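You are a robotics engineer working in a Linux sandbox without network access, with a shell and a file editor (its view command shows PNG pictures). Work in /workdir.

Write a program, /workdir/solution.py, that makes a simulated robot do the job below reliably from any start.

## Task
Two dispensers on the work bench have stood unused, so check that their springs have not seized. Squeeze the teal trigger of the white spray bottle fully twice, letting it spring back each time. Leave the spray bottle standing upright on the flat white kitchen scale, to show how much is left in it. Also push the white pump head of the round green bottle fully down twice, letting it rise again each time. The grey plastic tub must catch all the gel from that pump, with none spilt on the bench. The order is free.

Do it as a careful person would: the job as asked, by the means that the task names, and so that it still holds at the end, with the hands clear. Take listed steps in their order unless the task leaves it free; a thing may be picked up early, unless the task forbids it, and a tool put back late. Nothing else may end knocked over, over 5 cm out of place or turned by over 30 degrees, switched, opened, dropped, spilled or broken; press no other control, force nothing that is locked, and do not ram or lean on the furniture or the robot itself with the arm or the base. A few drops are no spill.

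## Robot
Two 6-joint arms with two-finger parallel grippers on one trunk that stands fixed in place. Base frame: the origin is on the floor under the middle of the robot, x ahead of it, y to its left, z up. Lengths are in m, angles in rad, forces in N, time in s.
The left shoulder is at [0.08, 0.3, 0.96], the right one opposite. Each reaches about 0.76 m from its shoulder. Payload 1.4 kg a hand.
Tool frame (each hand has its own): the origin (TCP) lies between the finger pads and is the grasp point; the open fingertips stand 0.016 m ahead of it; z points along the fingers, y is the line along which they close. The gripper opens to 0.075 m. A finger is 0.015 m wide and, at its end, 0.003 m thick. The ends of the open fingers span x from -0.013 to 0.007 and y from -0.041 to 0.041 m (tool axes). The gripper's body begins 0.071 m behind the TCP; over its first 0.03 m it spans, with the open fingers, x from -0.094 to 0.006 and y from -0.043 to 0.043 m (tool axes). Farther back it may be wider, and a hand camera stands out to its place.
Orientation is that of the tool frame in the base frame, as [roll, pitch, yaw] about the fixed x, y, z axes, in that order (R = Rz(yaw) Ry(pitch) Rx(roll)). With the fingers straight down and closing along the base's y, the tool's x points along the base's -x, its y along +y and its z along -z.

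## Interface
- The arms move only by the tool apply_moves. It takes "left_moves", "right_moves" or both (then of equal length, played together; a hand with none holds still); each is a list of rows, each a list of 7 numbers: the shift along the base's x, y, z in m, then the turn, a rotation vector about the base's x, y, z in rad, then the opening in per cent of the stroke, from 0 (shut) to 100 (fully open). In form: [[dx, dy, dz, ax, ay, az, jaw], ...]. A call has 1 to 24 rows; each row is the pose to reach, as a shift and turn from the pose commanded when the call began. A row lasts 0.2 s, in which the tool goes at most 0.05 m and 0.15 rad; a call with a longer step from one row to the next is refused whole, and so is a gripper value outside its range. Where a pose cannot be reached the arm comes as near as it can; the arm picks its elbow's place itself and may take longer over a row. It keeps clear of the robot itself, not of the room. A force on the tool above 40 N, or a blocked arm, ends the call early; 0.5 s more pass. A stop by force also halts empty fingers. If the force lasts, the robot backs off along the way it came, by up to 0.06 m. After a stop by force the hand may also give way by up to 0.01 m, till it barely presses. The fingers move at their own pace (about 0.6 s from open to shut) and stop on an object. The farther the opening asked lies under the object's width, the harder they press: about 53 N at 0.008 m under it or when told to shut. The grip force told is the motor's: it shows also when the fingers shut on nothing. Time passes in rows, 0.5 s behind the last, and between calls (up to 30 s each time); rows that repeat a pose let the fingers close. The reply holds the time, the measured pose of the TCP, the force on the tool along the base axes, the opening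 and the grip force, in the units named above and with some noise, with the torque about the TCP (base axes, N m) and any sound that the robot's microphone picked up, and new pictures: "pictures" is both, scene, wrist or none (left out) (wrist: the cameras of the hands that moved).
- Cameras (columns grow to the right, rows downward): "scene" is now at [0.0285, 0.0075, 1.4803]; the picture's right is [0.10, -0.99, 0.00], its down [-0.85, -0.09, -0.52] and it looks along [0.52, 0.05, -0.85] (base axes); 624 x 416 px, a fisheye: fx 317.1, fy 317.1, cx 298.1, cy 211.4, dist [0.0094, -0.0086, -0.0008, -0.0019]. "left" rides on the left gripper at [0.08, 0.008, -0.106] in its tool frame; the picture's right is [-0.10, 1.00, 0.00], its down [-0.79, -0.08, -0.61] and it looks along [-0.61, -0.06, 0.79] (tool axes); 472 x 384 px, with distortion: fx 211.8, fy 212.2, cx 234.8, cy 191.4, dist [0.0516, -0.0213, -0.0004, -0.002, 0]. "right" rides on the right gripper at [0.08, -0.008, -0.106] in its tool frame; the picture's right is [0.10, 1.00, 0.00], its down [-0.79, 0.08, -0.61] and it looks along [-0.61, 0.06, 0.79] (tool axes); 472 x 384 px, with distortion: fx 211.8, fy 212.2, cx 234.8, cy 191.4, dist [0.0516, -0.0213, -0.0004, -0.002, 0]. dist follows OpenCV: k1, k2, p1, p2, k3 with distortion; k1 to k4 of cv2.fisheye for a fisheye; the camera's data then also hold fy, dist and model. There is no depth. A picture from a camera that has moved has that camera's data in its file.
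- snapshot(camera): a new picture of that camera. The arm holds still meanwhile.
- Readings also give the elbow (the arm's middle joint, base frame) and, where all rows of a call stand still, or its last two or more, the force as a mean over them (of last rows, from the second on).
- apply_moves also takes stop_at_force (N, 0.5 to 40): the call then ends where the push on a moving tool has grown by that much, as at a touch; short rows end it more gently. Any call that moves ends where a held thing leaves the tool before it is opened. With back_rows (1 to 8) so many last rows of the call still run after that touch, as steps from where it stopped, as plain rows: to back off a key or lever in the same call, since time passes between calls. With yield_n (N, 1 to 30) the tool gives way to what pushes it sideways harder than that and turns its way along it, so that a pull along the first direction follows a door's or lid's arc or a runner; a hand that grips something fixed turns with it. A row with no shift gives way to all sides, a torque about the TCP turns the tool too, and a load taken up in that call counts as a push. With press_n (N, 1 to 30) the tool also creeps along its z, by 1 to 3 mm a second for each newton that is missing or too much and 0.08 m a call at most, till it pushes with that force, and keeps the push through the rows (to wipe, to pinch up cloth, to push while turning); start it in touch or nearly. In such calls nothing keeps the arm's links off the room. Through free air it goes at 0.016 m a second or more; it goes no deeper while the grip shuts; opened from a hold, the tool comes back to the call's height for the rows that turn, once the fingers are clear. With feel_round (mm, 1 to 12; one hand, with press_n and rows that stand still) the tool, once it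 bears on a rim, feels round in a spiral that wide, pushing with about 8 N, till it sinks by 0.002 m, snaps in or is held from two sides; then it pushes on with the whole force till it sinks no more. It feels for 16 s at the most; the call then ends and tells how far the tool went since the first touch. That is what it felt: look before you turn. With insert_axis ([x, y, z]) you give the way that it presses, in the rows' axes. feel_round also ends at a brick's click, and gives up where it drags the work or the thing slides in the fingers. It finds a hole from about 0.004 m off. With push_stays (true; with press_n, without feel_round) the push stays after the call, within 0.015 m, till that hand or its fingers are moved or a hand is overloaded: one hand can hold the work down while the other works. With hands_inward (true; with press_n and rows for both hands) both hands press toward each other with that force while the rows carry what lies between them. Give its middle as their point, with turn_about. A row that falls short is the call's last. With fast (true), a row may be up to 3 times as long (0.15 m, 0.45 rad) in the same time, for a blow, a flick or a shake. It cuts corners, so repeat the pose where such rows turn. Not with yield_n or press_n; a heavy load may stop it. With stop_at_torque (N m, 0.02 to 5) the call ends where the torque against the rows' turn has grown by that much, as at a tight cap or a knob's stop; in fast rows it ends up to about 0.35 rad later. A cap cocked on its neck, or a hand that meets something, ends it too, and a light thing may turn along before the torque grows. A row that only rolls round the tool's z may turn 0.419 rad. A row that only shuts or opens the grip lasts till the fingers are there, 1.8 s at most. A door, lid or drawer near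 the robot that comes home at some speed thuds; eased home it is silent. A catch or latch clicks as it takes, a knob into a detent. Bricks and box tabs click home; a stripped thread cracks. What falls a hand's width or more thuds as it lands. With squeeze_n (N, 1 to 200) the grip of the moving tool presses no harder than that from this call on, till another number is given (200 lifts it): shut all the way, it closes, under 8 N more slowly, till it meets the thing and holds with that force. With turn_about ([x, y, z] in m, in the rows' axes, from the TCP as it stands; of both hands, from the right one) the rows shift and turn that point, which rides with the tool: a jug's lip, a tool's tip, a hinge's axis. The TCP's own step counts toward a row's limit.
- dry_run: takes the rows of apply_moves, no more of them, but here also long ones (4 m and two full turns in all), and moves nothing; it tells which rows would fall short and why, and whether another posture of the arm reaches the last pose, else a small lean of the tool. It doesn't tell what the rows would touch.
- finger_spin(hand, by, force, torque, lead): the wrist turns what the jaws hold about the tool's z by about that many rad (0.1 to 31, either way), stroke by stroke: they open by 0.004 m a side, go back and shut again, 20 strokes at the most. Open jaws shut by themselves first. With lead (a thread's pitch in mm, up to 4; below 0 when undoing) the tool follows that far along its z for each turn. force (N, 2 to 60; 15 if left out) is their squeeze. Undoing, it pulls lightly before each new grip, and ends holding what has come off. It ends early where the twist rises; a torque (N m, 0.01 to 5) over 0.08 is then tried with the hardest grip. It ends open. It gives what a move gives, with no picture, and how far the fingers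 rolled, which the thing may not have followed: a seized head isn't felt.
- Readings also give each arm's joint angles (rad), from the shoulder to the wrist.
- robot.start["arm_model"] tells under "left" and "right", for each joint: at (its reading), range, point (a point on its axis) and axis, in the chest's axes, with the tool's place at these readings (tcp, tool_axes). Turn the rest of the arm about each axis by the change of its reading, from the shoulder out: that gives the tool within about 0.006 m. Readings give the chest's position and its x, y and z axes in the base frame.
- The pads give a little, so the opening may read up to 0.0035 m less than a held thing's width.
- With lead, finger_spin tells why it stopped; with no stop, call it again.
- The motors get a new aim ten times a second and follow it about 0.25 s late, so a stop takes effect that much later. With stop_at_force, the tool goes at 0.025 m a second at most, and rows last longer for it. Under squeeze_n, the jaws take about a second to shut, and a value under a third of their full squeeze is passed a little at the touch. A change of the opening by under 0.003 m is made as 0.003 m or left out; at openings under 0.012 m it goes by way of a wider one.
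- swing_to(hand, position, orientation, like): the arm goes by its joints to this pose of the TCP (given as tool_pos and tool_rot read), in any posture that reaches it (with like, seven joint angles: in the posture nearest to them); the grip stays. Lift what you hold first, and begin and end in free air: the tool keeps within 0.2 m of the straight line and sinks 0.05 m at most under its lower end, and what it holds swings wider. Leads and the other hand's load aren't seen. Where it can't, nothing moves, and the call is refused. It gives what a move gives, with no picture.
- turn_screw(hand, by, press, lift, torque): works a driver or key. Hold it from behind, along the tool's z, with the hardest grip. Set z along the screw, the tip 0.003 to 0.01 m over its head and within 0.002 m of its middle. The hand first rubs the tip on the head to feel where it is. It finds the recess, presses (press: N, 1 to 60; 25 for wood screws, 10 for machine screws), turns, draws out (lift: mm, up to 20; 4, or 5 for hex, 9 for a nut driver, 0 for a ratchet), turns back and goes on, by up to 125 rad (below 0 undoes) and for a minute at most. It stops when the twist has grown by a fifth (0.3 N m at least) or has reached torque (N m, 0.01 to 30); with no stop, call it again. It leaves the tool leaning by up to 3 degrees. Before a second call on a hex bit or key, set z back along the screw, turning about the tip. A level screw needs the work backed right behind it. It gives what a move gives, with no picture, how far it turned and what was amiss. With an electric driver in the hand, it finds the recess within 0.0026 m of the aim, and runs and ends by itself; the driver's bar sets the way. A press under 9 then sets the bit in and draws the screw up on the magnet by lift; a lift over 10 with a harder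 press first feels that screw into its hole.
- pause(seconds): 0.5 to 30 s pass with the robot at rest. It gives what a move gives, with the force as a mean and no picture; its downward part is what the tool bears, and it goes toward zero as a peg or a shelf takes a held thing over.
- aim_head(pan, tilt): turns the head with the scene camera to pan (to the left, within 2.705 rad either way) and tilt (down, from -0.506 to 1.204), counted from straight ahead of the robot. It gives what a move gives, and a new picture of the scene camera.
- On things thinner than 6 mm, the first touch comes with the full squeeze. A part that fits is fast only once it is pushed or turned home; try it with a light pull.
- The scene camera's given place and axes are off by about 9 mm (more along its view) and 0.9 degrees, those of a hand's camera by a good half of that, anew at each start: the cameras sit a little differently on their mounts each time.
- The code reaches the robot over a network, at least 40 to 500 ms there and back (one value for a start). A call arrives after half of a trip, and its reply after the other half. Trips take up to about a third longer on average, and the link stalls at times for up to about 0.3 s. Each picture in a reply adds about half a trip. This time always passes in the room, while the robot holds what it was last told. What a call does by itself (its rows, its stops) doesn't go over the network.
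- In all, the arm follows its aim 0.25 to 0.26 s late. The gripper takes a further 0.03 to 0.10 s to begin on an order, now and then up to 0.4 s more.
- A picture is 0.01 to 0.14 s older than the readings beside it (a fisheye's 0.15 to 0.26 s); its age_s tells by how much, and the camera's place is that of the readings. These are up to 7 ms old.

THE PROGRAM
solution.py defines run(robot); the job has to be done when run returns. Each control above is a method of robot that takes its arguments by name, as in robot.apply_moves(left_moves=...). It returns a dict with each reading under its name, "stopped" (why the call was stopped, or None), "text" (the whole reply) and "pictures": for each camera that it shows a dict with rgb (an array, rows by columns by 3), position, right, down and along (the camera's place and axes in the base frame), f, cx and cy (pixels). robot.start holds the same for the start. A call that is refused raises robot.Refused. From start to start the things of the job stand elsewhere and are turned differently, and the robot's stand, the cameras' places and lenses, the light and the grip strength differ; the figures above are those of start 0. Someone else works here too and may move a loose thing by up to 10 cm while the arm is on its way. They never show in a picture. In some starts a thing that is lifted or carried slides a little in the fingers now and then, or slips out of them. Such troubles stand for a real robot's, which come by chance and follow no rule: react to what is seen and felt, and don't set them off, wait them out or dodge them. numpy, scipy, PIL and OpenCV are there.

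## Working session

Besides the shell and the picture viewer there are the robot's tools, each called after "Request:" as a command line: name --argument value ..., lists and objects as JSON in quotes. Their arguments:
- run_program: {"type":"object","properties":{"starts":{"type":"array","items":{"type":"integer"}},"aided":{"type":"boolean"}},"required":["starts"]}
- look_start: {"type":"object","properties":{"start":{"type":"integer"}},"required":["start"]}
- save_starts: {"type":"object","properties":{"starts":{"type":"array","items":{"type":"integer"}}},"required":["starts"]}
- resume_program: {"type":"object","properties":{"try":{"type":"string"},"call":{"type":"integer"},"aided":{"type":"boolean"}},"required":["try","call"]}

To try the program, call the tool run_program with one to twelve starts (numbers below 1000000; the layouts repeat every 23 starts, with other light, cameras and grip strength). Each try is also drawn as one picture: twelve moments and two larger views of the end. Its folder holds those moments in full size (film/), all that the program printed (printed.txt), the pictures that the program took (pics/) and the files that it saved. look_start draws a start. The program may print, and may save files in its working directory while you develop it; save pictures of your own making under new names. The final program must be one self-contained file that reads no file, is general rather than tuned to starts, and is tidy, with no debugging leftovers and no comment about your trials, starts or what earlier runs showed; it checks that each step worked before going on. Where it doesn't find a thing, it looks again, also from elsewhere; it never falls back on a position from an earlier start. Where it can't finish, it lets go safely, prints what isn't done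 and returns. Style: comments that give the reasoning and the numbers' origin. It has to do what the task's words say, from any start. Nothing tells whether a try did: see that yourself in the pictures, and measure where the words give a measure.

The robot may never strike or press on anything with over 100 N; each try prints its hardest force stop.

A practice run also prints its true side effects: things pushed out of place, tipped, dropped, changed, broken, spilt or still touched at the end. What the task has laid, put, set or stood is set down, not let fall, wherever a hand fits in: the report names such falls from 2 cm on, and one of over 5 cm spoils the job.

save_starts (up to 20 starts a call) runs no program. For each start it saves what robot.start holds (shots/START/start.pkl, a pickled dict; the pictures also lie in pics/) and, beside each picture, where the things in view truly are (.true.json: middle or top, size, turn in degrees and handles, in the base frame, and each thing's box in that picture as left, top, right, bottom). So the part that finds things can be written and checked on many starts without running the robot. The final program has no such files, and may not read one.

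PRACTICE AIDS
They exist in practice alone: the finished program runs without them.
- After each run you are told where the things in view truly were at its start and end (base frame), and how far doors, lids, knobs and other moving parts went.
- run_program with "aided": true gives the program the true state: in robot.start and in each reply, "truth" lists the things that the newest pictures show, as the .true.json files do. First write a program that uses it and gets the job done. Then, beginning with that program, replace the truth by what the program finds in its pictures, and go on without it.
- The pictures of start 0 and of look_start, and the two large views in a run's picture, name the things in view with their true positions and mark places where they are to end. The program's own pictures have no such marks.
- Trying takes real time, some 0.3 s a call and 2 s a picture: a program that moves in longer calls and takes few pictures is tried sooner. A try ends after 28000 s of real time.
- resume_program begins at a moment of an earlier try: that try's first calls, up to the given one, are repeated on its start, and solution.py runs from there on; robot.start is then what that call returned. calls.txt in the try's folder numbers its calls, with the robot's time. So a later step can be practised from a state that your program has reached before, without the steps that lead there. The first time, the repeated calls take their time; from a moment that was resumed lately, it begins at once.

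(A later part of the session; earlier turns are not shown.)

```bash
cd /workdir && wc -l src/*.py && cat src/0_head.py src/1_models.py src/2_vision.py
```

```text
   50 src/0_head.py
  116 src/1_models.py
  196 src/2_vision.py
  188 src/3_arm.py
  429 src/4_job.py
  979 total
"""Pump the gel bottle twice, stand the spray bottle on the scale and squeeze its trigger twice.

Every thing is a small solid model whose outline is fitted to the pictures. The scene camera finds
the things to about a centimetre. The arms' readings are off by as much again, so each contact is
made from the hand's own camera, which sees the thing and the fingers in the same picture.
Lengths are in m and angles in rad, except in the models, which are drawn in mm.
"""
import cv2
import numpy as np
from scipy.ndimage import gaussian_filter1d
from scipy.spatial import ConvexHull
from scipy.spatial.transform import Rotation

UP = np.array([0.0, 0.0, 1.0])
LEVEL = np.array([[0.0, 0, 1], [0, 1, 0], [-1, 0, 0]])  # tool axes: fingers ahead, camera underneath


class Setback(Exception):
    """A step did not go as it should; the hand withdraws and the things are looked for anew."""


def turn(vector):
    return Rotation.from_rotvec(vector).as_matrix()


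def turn_y(angle):
    return turn([0, angle, 0])


def turn_z(angle):
    return turn([0, 0, angle])


def rotation_vector(matrix):
    return Rotation.from_matrix(matrix).as_rotvec()


def pointing(heading, dip=0.0, roll=0.0):
    """Tool axes for fingers that point along a heading, dipped below level and rolled."""
    return turn_z(heading) @ turn_y(dip) @ LEVEL @ turn_z(roll)


def wrap(angle):
    return (angle + np.pi) % (2 * np.pi) - np.pi


def ramp(value, low, high):
    return np.clip((value - low) / (high - low), 0, 1)


# ---------------------------------------------------------------- shapes of the things

class Part:
    """A convex solid of one colour, given by points in mm."""

    def __init__(self, colour, points, moves=False):
        hull = ConvexHull(np.array(points, float) / 1000)
        self.colour, self.moves = colour, moves
        self.corners = hull.points[hull.vertices]
        self.planes = np.unique(hull.equations.round(7), axis=0)

    def entry(self, eye, rays):
        """How far along each ray it enters the solid; infinite where it misses."""
        slope = rays @ self.planes[:, :3].T
        slope[np.abs(slope) < 1e-9] = 1e-9
        cut = -(self.planes[:, :3] @ eye + self.planes[:, 3]) / slope
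        enter = np.where(slope < 0, cut, 0).max(1)
        leave = np.where(slope > 0, cut, np.inf).min(1)
        return np.where(enter < leave, enter, np.inf)


def rings(*sections, power=2.0, at=(0, 0), count=20):
    """Level ovals (height, half length[, half width]); a power over 2 makes them boxier."""
    angle = np.arange(count) * 2 * np.pi / count
    x, y = (np.sign(v) * np.abs(v) ** (2 / power) for v in (np.cos(angle), np.sin(angle)))
    return [(at[0] + s[1] * u, at[1] + s[-1] * v, s[0]) for s in sections for u, v in zip(x, y)]


def slab(half_width, *profile):
    """A side profile of (x, z) corners, drawn out to both sides."""
    return [(x, side * half_width, z) for x, z in profile for side in (-1, 1)]


def plates(radius, *sections):
    """Level rectangles (height, half length, half width) with rounded corners."""
    return [(i * (a - radius + radius * np.cos(t)), j * (b - radius + radius * np.sin(t)), height)
            for height, a, b in sections for i in (-1, 1) for j in (-1, 1) for t in np.linspace(0, np.pi / 2, 5)]


class Model:
    """Parts that make a thing. Its pose is [x, y, z of the anchor, yaw, lean about x, about y, travel].

    The anchor lies on the upright axis, `height` above the foot. `joint` gives the moving parts' turn
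    and shift for a travel, from 0 at rest to 1 at the stop.
    """

    def __init__(self, name, parts, height=0.0, joint=None):
        self.name, self.parts, self.height, self.joint = name, parts, height, joint

    def frame(self, pose):
        """Axes of the thing and the place of its foot."""
        axes = turn([pose[4], pose[5], 0]) @ turn_z(pose[3])
        return axes, pose[:3] - self.height * axes[:, 2]

    def frames(self, pose):
        axes, foot = self.frame(pose)
        twist, shift = self.joint(pose[6]) if self.joint else (np.eye(3), np.zeros(3))
        return (axes, foot), (axes @ twist, foot + axes @ shift)

    def solids(self, pose):
        frames = self.frames(pose)
        return [(part, *frames[part.moves]) for part in self.parts]

    def locate(self, pose, points, moving):
        fixed, moved = (points @ axes.T + origin for axes, origin in self.frames(pose))
        return np.where(moving[:, None], moved, fixed)


def trigger_swing(travel):
    """The trigger swings 20 degrees about a pin in the head."""
    twist, pin = turn_y(np.radians(20) * travel), np.array([0.032, 0, 0.248])
    return twist, pin - twist @ pin


def pump_stroke(travel):
    """The pump head sinks by 13 mm."""
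    return np.eye(3), -0.013 * travel * UP


def fingers(gap):
    """The two wedge-shaped fingers in the tool frame, as (x, y beyond the opening, z)."""
    tip = [(6.3, 0.5, 15.5), (6.3, 3.4, 15.5), (-4, 0.5, 15.5), (-10.3, 0.5, 10)]
    kink = [(7, 0.5, -12), (7, 7.5, -12), (-26.8, 0.5, -12)]
    root = [(7, 0.5, -52), (7, 24.2, -52), (-58, 0.5, -52)]
    return Model("fingers", [Part("black", [(x, side * (500 * gap + y), z) for x, y, z in points])
                             for side in (-1, 1) for points in (tip + kink, kink + root)])


# The sizes were measured from the things' outlines. x runs toward the nozzle or spout, and on the
# scale away from its display.
PALM = Part("palm", slab(75, (7, -60), (7, -110), (-90, -110), (-90, -60)))
SPRAY = Model("spray bottle", [
    Part("white", rings((0, 46.6, 24.5), (8, 53, 28), (86, 54.2, 28.8), (106.4, 53.1, 28.8), power=2.3)),
    Part("white", rings((106.4, 53.1, 28.8), (125, 43.3, 24.5), (145, 33.3, 19.8), power=2.3)),  # shoulder
    Part("white", rings((145, 33.3, 19.8), power=2.3) + rings((165, 22.5, 20.2), (183, 13.4, 14.5))),
    Part("white", rings((183, 13.6), (209.5, 13.6))),  # neck
    Part("teal", rings((209.5, 15.5), (228, 15.5))),  # collar
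    Part("teal", rings((228, 10), (240, 10))),
    Part("white", slab(11.5, (-39.5, 231.8), (-33.7, 226.8), (-14.5, 240), (-14.5, 269), (-19, 269), (-30.7, 262))),
    Part("white", slab(11.5, (-14.5, 240), (9.2, 240), (43.5, 250.8), (43.5, 270.3), (-14.5, 269))),
    Part("teal", slab(7.3, (43.5, 253.5), (56.8, 253.5), (56.8, 267.1), (43.5, 267.1))),  # nozzle
    Part("teal", slab(6.4, (33.5, 243), (39.9, 243), (45.7, 221), (40.6, 221)), moves=True),  # trigger
    Part("teal", slab(6.4, (40.6, 221), (45.7, 221), (43, 203), (38.8, 203)), moves=True),
], height=0.215, joint=trigger_swing)
PUMP = Model("pump bottle", [
    Part("green", rings((0, 44), (4, 47), (104.8, 47), (111, 43.8), (129.4, 15.9), count=28)),
    Part("green", rings((129.4, 15.9), (141, 15.9))),  # collar
    Part("white", rings((141, 5.2), (168.7, 5.2), count=12), moves=True),  # stem
    Part("white", rings((168.7, 16.7), (181.3, 16.7), (185, 11.6)), moves=True),  # head
    Part("white", slab(2.5, (16.7, 173.2), (16.7, 178.2), (115.5, 173.4), (115.5, 178.4)), moves=True),  # spout
    Part("white", rings((163, 2), (176, 2), at=(113, 0), count=8), moves=True),
], height=0.140, joint=pump_stroke)
SCALE = Model("scale", [Part("white", plates(16, (14, 109, 84.5), (18, 109, 84.5)))], height=0.018)
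TUB = Model("tub", [Part("grey", plates(28, (0, 149, 169), (100, 153, 174)))], height=0.100)


# ---------------------------------------------------------------- finding the things in pictures

class View:
    """A picture with its camera, and a map from 0 to 1 for each colour of the models."""

    def __init__(self, picture):
        self.rgb = picture["rgb"].astype(np.float32)
        self.eye = np.array(picture["position"], float)
        self.axes = Rotation.from_matrix(np.array([picture[k] for k in ("right", "down", "along")]).T).as_matrix()
        self.lens = np.array([[picture["f"], 0, picture["cx"]], [0, picture["fy"], picture["cy"]], [0, 0, 1]])
        self.dist = np.array(picture["dist"], float)
        self.fisheye = picture["model"] == "fisheye"
        if self.fisheye:  # the scene always holds something white, which sets the exposure right
            self.rgb *= 235 / np.percentile(self.rgb.max(2), 98)
        self.screens = []  # solids that may hide the thing looked for
        # Ratios of the channels hold under changing light; soft limits allow for colour casts.
        r, g, b = cv2.split(cv2.GaussianBlur(self.rgb, (0, 0), 0.7))
        top, low = np.maximum(np.maximum(r, g), b), np.minimum(np.minimum(r, g), b)
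        plain = 1 - ramp((top - low) / (top + 10), 0.14, 0.28)
        self.maps = {
            "teal": ramp((np.minimum(g, b) - r - 0.5 * np.abs(g - b)) / (top + 15), 0.08, 0.30),
            "green": ramp((g - np.maximum(r, b)) / (g + 15), 0.05, 0.18),
            "white": plain * (ramp(top, 90, 190) if self.fisheye else ramp(top, 30, 150)),  # hands shade it
            "grey": plain * ramp(top, 40, 70),
            "black": 1 - ramp(top, 50, 130)}

    def project(self, points):
        x, y, z = np.moveaxis((points - self.eye) @ self.axes, -1, 0)
        k = self.dist
        if self.fisheye:
            off = np.hypot(x, y) + 1e-12
            angle = np.arctan2(off, z)
            gain = angle * np.polyval([k[3], k[2], k[1], k[0], 1], angle ** 2) / off
            u, v = x * gain, y * gain
        else:
            x, y = x / np.maximum(z, 1e-3), y / np.maximum(z, 1e-3)
            square = np.minimum(x * x + y * y, 3)  # beyond the picture the polynomial folds back
            gain = np.polyval([k[4], k[1], k[0], 1], square)
            u = x * gain + 2 * k[2] * x * y + k[3] * (square + 2 * x * x)
            v = y * gain + 2 * k[3] * x * y + k[2] * (square + 2 * y * y)
        return np.stack([u, v], -1) * self.lens.diagonal()[:2] + self.lens[:2, 2]

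    def rays(self, pixels):
        undistort = cv2.fisheye.undistortPoints if self.fisheye else cv2.undistortPoints
        flat = undistort(np.array(pixels, float).reshape(-1, 1, 2), self.lens, self.dist).reshape(-1, 2)
        return np.c_[flat, np.ones(len(flat))] @ self.axes.T

    def first_hit(self, solids, pixels):
        """For each pixel the index of the nearest solid, or -1."""
        rays = self.rays(pixels)
        depth = np.array([part.entry((self.eye - origin) @ axes, rays @ axes) for part, axes, origin in solids])
        return np.where(np.isfinite(depth.min(0)), depth.argmin(0), -1)


def sample(image, pixels):
    pixels = pixels.astype(np.float32)
    return cv2.remap(image, pixels[..., 0], pixels[..., 1], cv2.INTER_LINEAR, borderMode=cv2.BORDER_REPLICATE)


class Outline:
    """Points about 3 px apart where a model in a pose would show a change of colour."""

    def __init__(self, view, model, pose):
        solids = model.solids(pose)
        rims = [(index, *self.rim(view, *solid)) for index, solid in enumerate(solids)
                if ((solid[0].corners @ solid[1].T + solid[2] - view.eye) @ view.axes[:, 2]).min() > 0.01]
        self.count = 0
        if not rims:
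            return
        owner = np.concatenate([np.full(len(rim[1]), rim[0]) for rim in rims])
        points, pixels, normals = (np.concatenate([rim[k] for rim in rims]) for k in (1, 2, 3))
        everything = solids + view.screens
        colours = np.array([part.colour for part, _, _ in everything] + ["background"])
        probes = np.vstack([pixels + distance * normals for distance in (-0.7, 0.7, 2.5)])
        inner, outer, beyond = view.first_hit(everything, probes).reshape(3, -1)
        keep = (inner == owner) & (colours[outer] != colours[owner]) & (colours[beyond] != colours[owner])
        keep &= (beyond < len(solids)) & ((pixels > 4) & (pixels < np.array(view.rgb.shape[1::-1]) - 5)).all(1)
        self.points, self.pixels, self.normals = points[keep], pixels[keep], normals[keep]
        self.colour = colours[owner[keep]]
        self.moving = np.array([part.moves for part in model.parts])[owner[keep]]
        self.weight = np.where(self.colour == "teal", 3.0, 1.0)  # teal stands out against any background
        self.count = len(self.points)

    @staticmethod
    def rim(view, part, axes, origin):
        """Points on one part's silhouette, their pixels and their outward normals."""
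        seen = (part.corners @ axes.T + origin - view.eye) @ view.axes
        order = cv2.convexHull((seen[:, :2] / seen[:, 2:]).astype(np.float32), returnPoints=False).ravel()
        ring = part.corners[np.r_[order, order[0]]]
        length = np.r_[0, np.cumsum(np.linalg.norm(np.diff(view.project(ring @ axes.T + origin), axis=0), axis=1))]
        at = np.linspace(0, length[-1], int(np.clip(length[-1] / 3, 4, 120)), endpoint=False) + 1
        here, ahead = (np.stack([np.interp(s % length[-1], length, c) for c in ring.T], 1) for s in (at, at + 0.1))
        pixels = view.project(here @ axes.T + origin)
        along = view.project(ahead @ axes.T + origin) - pixels
        return here, pixels, along[:, ::-1] * [1, -1] / (np.linalg.norm(along, axis=1, keepdims=True) + 1e-12)

    def colour_at(self, view, offsets):
        places = self.pixels[:, None] + offsets
        values = np.zeros(places.shape[:2], np.float32)
        for colour in set(self.colour):
            rows = self.colour == colour
            values[rows] = sample(view.maps[colour], places[rows])
        return values

    def contrast(self, view, shifts):
        """For each shift, how much more of each part's colour lies inside the outline than outside."""
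        step = (2 if view.fisheye else 3) * self.normals[:, None]
        return self.weight @ (self.colour_at(view, shifts - step) - self.colour_at(view, shifts + step)) / self.weight.sum()

    def edges(self, view, reach):
        """Distance along each normal to the likeliest edge within reach (px), and the trust in it."""
        steps = np.arange(-reach - 2, reach + 2.1, 0.5)
        across = steps[None, :, None] * self.normals[:, None]
        along = (self.normals[:, ::-1] * [1, -1])[:, None]
        profile = sum(sample(view.rgb, self.pixels[:, None] + across + side * along) for side in (-1, 0, 1)) / 3
        slope = 2 * np.linalg.norm(gaussian_filter1d(profile, 1.3, axis=1, order=1), axis=2)
        own = self.colour_at(view, across)
        # An edge counts most where the part's colour ends; white on white still counts a little.
        gate = 0.15 * own[:, :-8] + np.clip(own[:, :-8] - own[:, 8:], 0, 1)
        before, slope, after, steps = slope[:, 3:-5], slope[:, 4:-4], slope[:, 5:-3], steps[4:-4]
        merit = np.sqrt(slope * gate) * ((slope >= before) & (slope > after))
        best = np.arange(self.count), (merit * np.exp(-0.5 * (steps / reach) ** 2)).argmax(1)
        bend = np.maximum(2 * slope[best] - before[best] - after[best], 1e-6)
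        offset = steps[best[1]] + 0.25 * np.clip((after[best] - before[best]) / bend, -1, 1)
        return offset, ramp(merit[best], 0.4, 3.0)


def refine(view, model, pose, prior, spread):
    """Robust least squares of the outline to the edges, held near the prior by its spread (0: fixed).

    Returns the pose and the match: the share of the outline that lies on a clear edge.
    """
    pose, spread = np.array(pose, float), np.array(spread, float)
    free = np.flatnonzero(spread)
    for reach in (5, 4, 3, 2, 2) if view.fisheye else (12, 10, 8, 6, 4, 3, 2, 2):
        line = Outline(view, model, pose)
        if line.count < 30:
            return pose, 0.0
        offset, trust = line.edges(view, reach)
        nudged = (model.locate(pose + 1e-3 * spread * (np.arange(7) == k), line.points, line.moving) for k in free)
        rate = np.stack([((view.project(points) - line.pixels) * line.normals).sum(1) / 1e-3 for points in nudged], 1)
        pull, step = (prior - pose)[free] / spread[free], np.zeros(len(free))
        for width in (1.0, 0.6, 0.35, 0.25):
            # Neighbouring points err together, so each counts for a third.
            weight = 0.3 * line.weight * trust / (1 + ((offset - rate @ step) / (width * reach)) ** 2) ** 2
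            step = np.linalg.solve(rate.T @ (weight[:, None] * rate) + np.eye(len(free)), rate.T @ (weight * offset) + pull)
        pose[free] += step * spread[free]
    on_edge = np.minimum(2 * trust, 1) * (np.abs(offset - rate @ step) < 1)
    # Under the hand, shade and glints hide much of the teal, so there it counts like the rest.
    return pose, np.average(on_edge, weights=line.weight if view.fisheye else None)


def slide(view, model, pose, radius):
    """Moves a pose across the picture, by up to radius px, to its best contrast. Returns both."""
    line = Outline(view, model, pose)
    if line.count < 30:
        return pose, -1.0
    steps = np.arange(-radius, radius + 1, 2)
    shifts = np.stack(np.meshgrid(steps, steps), -1).reshape(1, -1, 2)
    contrast = line.contrast(view, shifts)
    ray = view.rays(view.project(pose[:3]) + shifts[0, contrast.argmax()])[0]
    return np.r_[view.eye + ray * np.linalg.norm(pose[:3] - view.eye) / np.linalg.norm(ray), pose[3:]], contrast.max()


def track(view, model, prior, spread, radius):
    """Fits a model at or near a prior pose. A moving part is tried at both ends and half way."""
    travels = (0, 0.5, 1) if spread[6] else (prior[6],)
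    guesses = [prior] + [slide(view, model, np.r_[prior[:6], travel], radius)[0] for travel in travels]
    return max((refine(view, model, guess, prior, spread) for guess in guesses), key=lambda fit: fit[1])


def search(view, model, base, colour, size):
    """Looks over the whole bench for a model that stands at the height `base`.

    The spots that hold most of its telling colour over about `size` are tried in every turn.
    """
    height, cell = base + model.height, 0.005
    x, y = np.meshgrid(np.arange(0.28, 0.90, cell), np.arange(-0.65, 0.65, cell))
    seen = view.project(np.stack([x, y, np.full_like(x, height)], -1))
    inside = ((seen > 0) & (seen < view.rgb.shape[1::-1])).all(-1)
    plan = cv2.GaussianBlur(sample(view.maps[colour], seen) * inside, (0, 0), size / 3 / cell)
    guesses = []
    for _ in range(4):
        spot = np.unravel_index(plan.argmax(), plan.shape)
        plan[np.hypot(x - x[spot], y - y[spot]) < max(size / 2, 0.04)] = 0
        for yaw in np.radians(np.arange(0, 360, 15)):
            pose, _ = slide(view, model, np.array([x[spot], y[spot], height, yaw, 0, 0, 0]), 24)
            pose[:3] = view.eye + (pose[:3] - view.eye) * (height - view.eye[2]) / (pose[2] - view.eye[2])
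            guesses.append(slide(view, model, pose, 4))
    guesses.sort(key=lambda guess: -guess[1])
    # The camera's own error (9 mm, 0.9 degrees) shows as a wrong height and lean.
    spread = [0.03, 0.03, 0.012, 0.3, 0.02, 0.02, 0]
    fits = [refine(view, model, pose, np.r_[pose[:2], height, pose[3:]], spread) for pose, _ in guesses[:6]]
    return max(fits, key=lambda fit: fit[1])
```

```bash
cd /workdir && cat src/3_arm.py; cat sum.py; cat build.sh
```

```text
# ---------------------------------------------------------------- the arms

# Links and joint ranges as in robot.start["arm_model"]: swing, shoulder, elbow, wrist bend, yaw, roll.
UPPER, FORE, WRIST, CROOK = 0.264, 0.2523, 0.074, 0.2405
TOOL = np.array([0.044, 0, 0.1664])  # from the wrist to the TCP, in tool axes
LOW = np.array([-1.5, -1.536, 0.035, -1.536, -1.536, -2.059])
HIGH = np.array([1.5, 2.059, 3.054, 1.536, 1.536, 2.059])
STIFFNESS = np.array([80, 80, 80, 10, 10, 10.0])  # N m per rad, from the joints' lag under a known push
FRICTION = np.array([3.5, 7, 7, 7, 6, 3.5]) / 1000  # rad by which each joint stops short


class Arm:
    """One arm, steered by its joints.

    The joints are springs, so a load or a push is made by aiming each joint past its goal by just
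    the angle that it will give way. `aim` is what was last commanded, `joints` what was reached.
    """

    def __init__(self, robot, side):
        self.robot, self.side = robot, side
        self.outward = 1 if side == "left" else -1
        self.shoulder = np.array([0.06, 0.3 * self.outward, 0.96])
        self.jaw, self.load, self.parked = 100, 0.0, True
        self.read(robot.start)
        self.forget()
        view = View(robot.start["pictures"][side])
        self.camera = self.axes.T @ view.axes, self.axes.T @ (view.eye - self.place)
        self.mount, self.mount_match = np.zeros(3), 0.0

    def forward(self, joints):
        swing, shoulder, elbow, bend, yaw, roll = joints
        fore, dip = shoulder + elbow - CROOK, shoulder + elbow + bend - np.pi / 2
        out = 0.02 + UPPER * np.sin(shoulder) + FORE * np.sin(fore) + WRIST * np.cos(dip)
        up = UPPER * np.cos(shoulder) + FORE * np.cos(fore) - WRIST * np.sin(dip)
        axes = turn_z(swing) @ turn_y(dip) @ turn_z(yaw) @ LEVEL @ turn_z(roll)
        return self.shoulder + turn_z(swing) @ [out, 0, up] + axes @ TOOL, axes

    def inverse(self, place, axes):
        x, y, z = place - axes @ TOOL - self.shoulder
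        swing = np.arctan2(y, x)
        along = turn_z(-swing) @ axes[:, 2]
        yaw, dip = np.arcsin(np.clip(along[1], -1, 1)), np.arctan2(-along[2], along[0])
        out, up = np.hypot(x, y) - 0.02 - WRIST * np.cos(dip), z + WRIST * np.sin(dip)
        fold = np.arccos(np.clip((out ** 2 + up ** 2 - UPPER ** 2 - FORE ** 2) / (2 * UPPER * FORE), -1, 1))
        shoulder = np.arctan2(out, up) - np.arctan2(FORE * np.sin(fold), UPPER + FORE * np.cos(fold))
        rest = (turn_z(swing) @ turn_y(dip) @ turn_z(yaw) @ LEVEL).T @ axes
        bend = dip + np.pi / 2 - shoulder - fold - CROOK
        return np.array([swing, shoulder, fold + CROOK, bend, yaw, np.arctan2(rest[1, 0], rest[0, 0])])

    def room(self, place, axes):
        """The angle left to the nearest joint limit, or to an all but straight elbow."""
        joints = self.inverse(place, axes)
        return min((joints - LOW).min(), (HIGH - joints).min(), joints[2] - CROOK - 0.3)

    def eased(self, place, axes):
        """The pose with the hand turned about the vertical by as little as leaves the joints room."""
        turns = [turn_z(angle) @ axes for angle in sorted(np.arange(-0.6, 0.61, 0.05), key=abs)]
        return place, max(turns, key=lambda turned: min(self.room(place, turned), 0.18))

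    def crosswise(self, place):
        """The heading at which a level hand lies 1.2 rad across the forearm, pointing inward.

        The wrist bears about 1.7 N m. Across the forearm a load's lever on it is 0.13 m, not 0.24 m.
        """
        x, y = (place - self.shoulder)[:2]
        return np.arctan2(y, x) + self.outward * (np.arcsin(TOOL[2] * np.sin(1.2) / np.hypot(x, y)) - 1.2)

    def give(self, joints):
        """How far each joint gives way for each newton that the hand bears upward."""
        height = self.forward(joints)[0][2]
        return np.array([self.forward(joints + step)[0][2] - height for step in 1e-5 * np.eye(6)]) / 1e-5 / STIFFNESS

    def read(self, reply):
        self.place = np.array(reply[self.side + "_tool_pos"])
        self.axes = Rotation.from_euler("xyz", reply[self.side + "_tool_rot"]).as_matrix()
        self.joints = self.inverse(self.place, self.axes)
        self.gap = reply[self.side + "_finger_gap"]

    def forget(self):
        """Takes the place of the arm for the commanded one, as the robot does after a stop."""
        self.aim, self.bias = self.joints.copy(), np.zeros(6)

    def play(self, aims, pace=0.03, jaws=None):
        """Commands these joint angles in turn, the tool going at most `pace` a row. Returns what was heard.

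        `jaws` gives an opening for each aim; the last one stays.
        """
        path, openings, heard, self.parked = [self.aim], [], "", False
        for aim, jaw in zip(np.clip(aims, LOW + 0.01, HIGH - 0.01), jaws or [self.jaw] * len(aims)):
            (p0, r0), (p1, r1) = self.forward(path[-1]), self.forward(aim)
            swept = max(np.linalg.norm(rotation_vector(r1 @ r0.T)), np.abs(aim - path[-1]).max())
            count = int(np.ceil(max(np.linalg.norm(p1 - p0) / pace, swept / 0.1, 1)))
            path += list(np.linspace(path[-1], aim, count + 1)[1:])
            openings += [jaw] * count
        self.jaw = openings[-1]
        for first in range(0, len(openings), 24):
            (p0, r0), *poses = map(self.forward, path[first:first + 25])
            rows = [[*map(float, p - p0), *map(float, rotation_vector(r @ r0.T)), jaw]
                    for (p, r), jaw in zip(poses, openings[first:])]
            reply = self.robot.apply_moves(**{self.side + "_moves": rows})
            self.read(reply)
            heard += str(reply.get("heard", ""))
            if reply["stopped"]:
                self.forget()
                raise Setback(f"the {self.side} arm was stopped: {reply['stopped']}")
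            self.aim = path[first + len(rows)]
        return heard

    def follow(self, poses, pace=0.03):
        """Moves through free air, and learns from what is left over at the end."""
        aims, goal = [], self.joints
        for pose in poses:
            last, goal = goal, self.inverse(*pose)
            aims.append(goal + self.bias + FRICTION * np.tanh((goal - last) / 0.004) + self.load * self.give(goal))
        self.play(aims, pace)
        error = goal - self.joints
        if self.load:
            give = self.give(goal)
            extra = (poses[-1][0][2] - self.place[2]) / (give ** 2 @ STIFFNESS)
            self.load = np.clip(self.load + 0.8 * extra, 1, 14)
            error -= extra * give
        self.bias += 0.6 * error / max(1, np.abs(error).max() / 0.06)  # a large one may be an obstacle's doing

    def reach(self, place, axes, pace=0.03, way=()):
        """Goes to a pose, by way of others, and once more corrects what friction has left."""
        if self.room(place, axes) < -0.1:
            raise Setback(f"a place is out of the {self.side} arm's reach")
        self.follow([*way, (place, axes)], pace)
        if np.linalg.norm(self.place - place) > 0.0015:
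            self.follow([(place, axes)], pace)

    def relax(self):
        """Stops pushing or pulling: commands the place where the arm is."""
        self.load = 0.0
        self.play([self.joints + self.bias], pace=0.015)

    def set_jaw(self, opening, shift=np.zeros(3)):
        """Moves the fingers gently, and the hand with them by a small shift. Returns what was heard."""
        step = self.inverse(self.place + shift, self.axes) - self.inverse(self.place, self.axes)
        shares = (0.25, 0.5, 0.75, 1, 1, 1)
        return self.play([self.aim + share * step for share in shares],
                         jaws=[self.jaw + share * (opening - self.jaw) for share in shares])

    def look(self):
        """A picture of the hand's camera, placed rightly with respect to the fingers."""
        view = View(self.robot.snapshot(camera=self.side)["pictures"][self.side])
        self.axes = view.axes @ self.camera[0].T
        self.place = view.eye - self.axes @ self.camera[1]
        view.eye -= self.axes @ self.mount
        view.screens = [(part, self.axes, self.place) for part in fingers(self.gap).parts + [PALM]]
        return view

    def calibrate(self):
        """Finds how far the camera sits off its stated place (about 5 mm) from the fingers' outline."""
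        view = self.look()
        view.eye, view.axes = self.axes.T @ (view.eye - self.place) + self.mount, self.axes.T @ view.axes
        view.screens = [(PALM, np.eye(3), 0.02 * UP)]  # also over the fingers' roots, which are no plain wedges
        pose, match = track(view, fingers(self.gap), np.zeros(7), [0.005] * 3 + [0] * 4, 36)
        if match > max(self.mount_match, 0.5):
            self.mount, self.mount_match = pose[:3], match

    def sight(self, model, prior, first=False, moving=False):
        """The thing's pose as this hand sees it, in the frame of this arm's readings."""
        view = self.look()
        # Against the scene camera the readings may be 3 cm and 7 degrees off; between two sights, little.
        wide = [0.02, 0.02, 0.02, 0.1, 0.06, 0.06, moving]
        narrow = [0.005, 0.005, 0.005, 0.06, 0.015, 0.015, moving]
        pose, match = track(view, model, prior, wide if first else narrow, 56 if first else 24)
        freed, freed_match = track(view, model, pose, wide, 24)
        if freed_match > match + 0.08:  # the thing is not where it was
            pose, match = freed, freed_match
        if match < 0.4:  # white on white, about half of the outline still shows
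            raise Setback(f"the {self.side} hand does not see the {model.name} where it was")
        return pose

    def solids(self):
        """Rough shapes of hand and arm, for what they hide from the scene camera."""
        swing, shoulder = self.joints[:2]
        elbow = self.shoulder + turn_z(swing) @ [0.02 + UPPER * np.sin(shoulder), 0, UPPER * np.cos(shoulder)]
        wrist = self.place - self.axes @ TOOL
        bend = wrist - WRIST * turn_z(swing) @ turn_y(self.joints[1:4].sum() - np.pi / 2)[:, 0]
        ball = np.array(rings((-45, 25), (0, 50), (45, 25), count=8))
        links = [Part("arm", np.vstack([ball + 1000 * a, ball + 1000 * b]))
                 for a, b in ((self.shoulder, elbow), (elbow, bend), (bend, wrist), (wrist, wrist + 0.06 * self.axes[:, 2]))]
        return ([(part, np.eye(3), np.zeros(3)) for part in links]
                + [(part, self.axes, self.place) for part in fingers(self.gap).parts + [PALM]])


import sys,re,glob
# one short block per run: setbacks, pump depths, grips, loads, weak matches
for pat in sys.argv[1:]:
  for d in sorted(glob.glob(f'/workdir/runs/{pat}*')):
    T=open(d+'/trace.txt').read().split('\n');out=[];low={}
    pump=[];prev=False;last=''
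    for l in T:
        m=re.search(r'sight (\w+) *\[([^\]]*)\]',l)
        if m:
            v=max(map(float,m[2].split()));low[m[1]]=min(low.get(m[1],1),v)
            if m[1]=='pump':
                t=re.search(r'trav (\S+?)(?:/(\S+))? .*lag (\S+)',l) or re.search(r' (\S+)\]() tcp.*lag (\S+)',l)
                if t and float(t[3])>.09: pump.append('%s/%s@%s'%(t[1][:4],t[2],t[3][2:]))
                elif pump and pump[-1]!='|': pump.append('|')
        elif 'SETBACK' in l or 'SOUND' in l or 'MISSING' in l or 'forget' in l and int(l.split()[0])>0: out.append('\n   !! '+' '.join(l.split())+'\n')
        elif 'closed in' in l: out.append('in(%s,%s)'%tuple(re.search(r'angle (\S+) heading (\S+)',l).groups()))
        elif ' jaw ' in l and not 'jaw 100' in l and not 'jaw 66' in l: out.append('gap'+' '.join(l.split()[5:]))
        elif 'turned' in l: out.append('T'+re.search(r'turned.: (?:np.float64.)?([-.0-9]+)',l)[1][:5])
        elif 'carried' in l and 'load 0.0' not in l: out.append('L'+re.search(r'load (\S+)',l)[1])
        elif 'sunk' in l: out.append('s'+l.split()[-1])
        elif 'set down' in l: out.append('DOWN'+last)
        elif 'ranged' in l:
            last=re.sub(r'[ .]+',' ',re.search(r'pan (\[[^\]]*\])',l)[1])
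            if prev and out[-1:]!=[last]: out.append(last)
            prev=False
        elif 'returned' in l: prev=True
    print(d.split('/')[-1],'calls',T[-2].split()[0],'low',low,'|',open(d+'/printed.txt').read().strip().split('\n')[-1][:100]);print('  pump',' '.join(pump));print('  ',' '.join(out))
cd /workdir; cat src/[0-9]_*.py > solution.py; [ "$1" = d ] && cat dev/dbg.py >> solution.py; python -m py_compile solution.py
```

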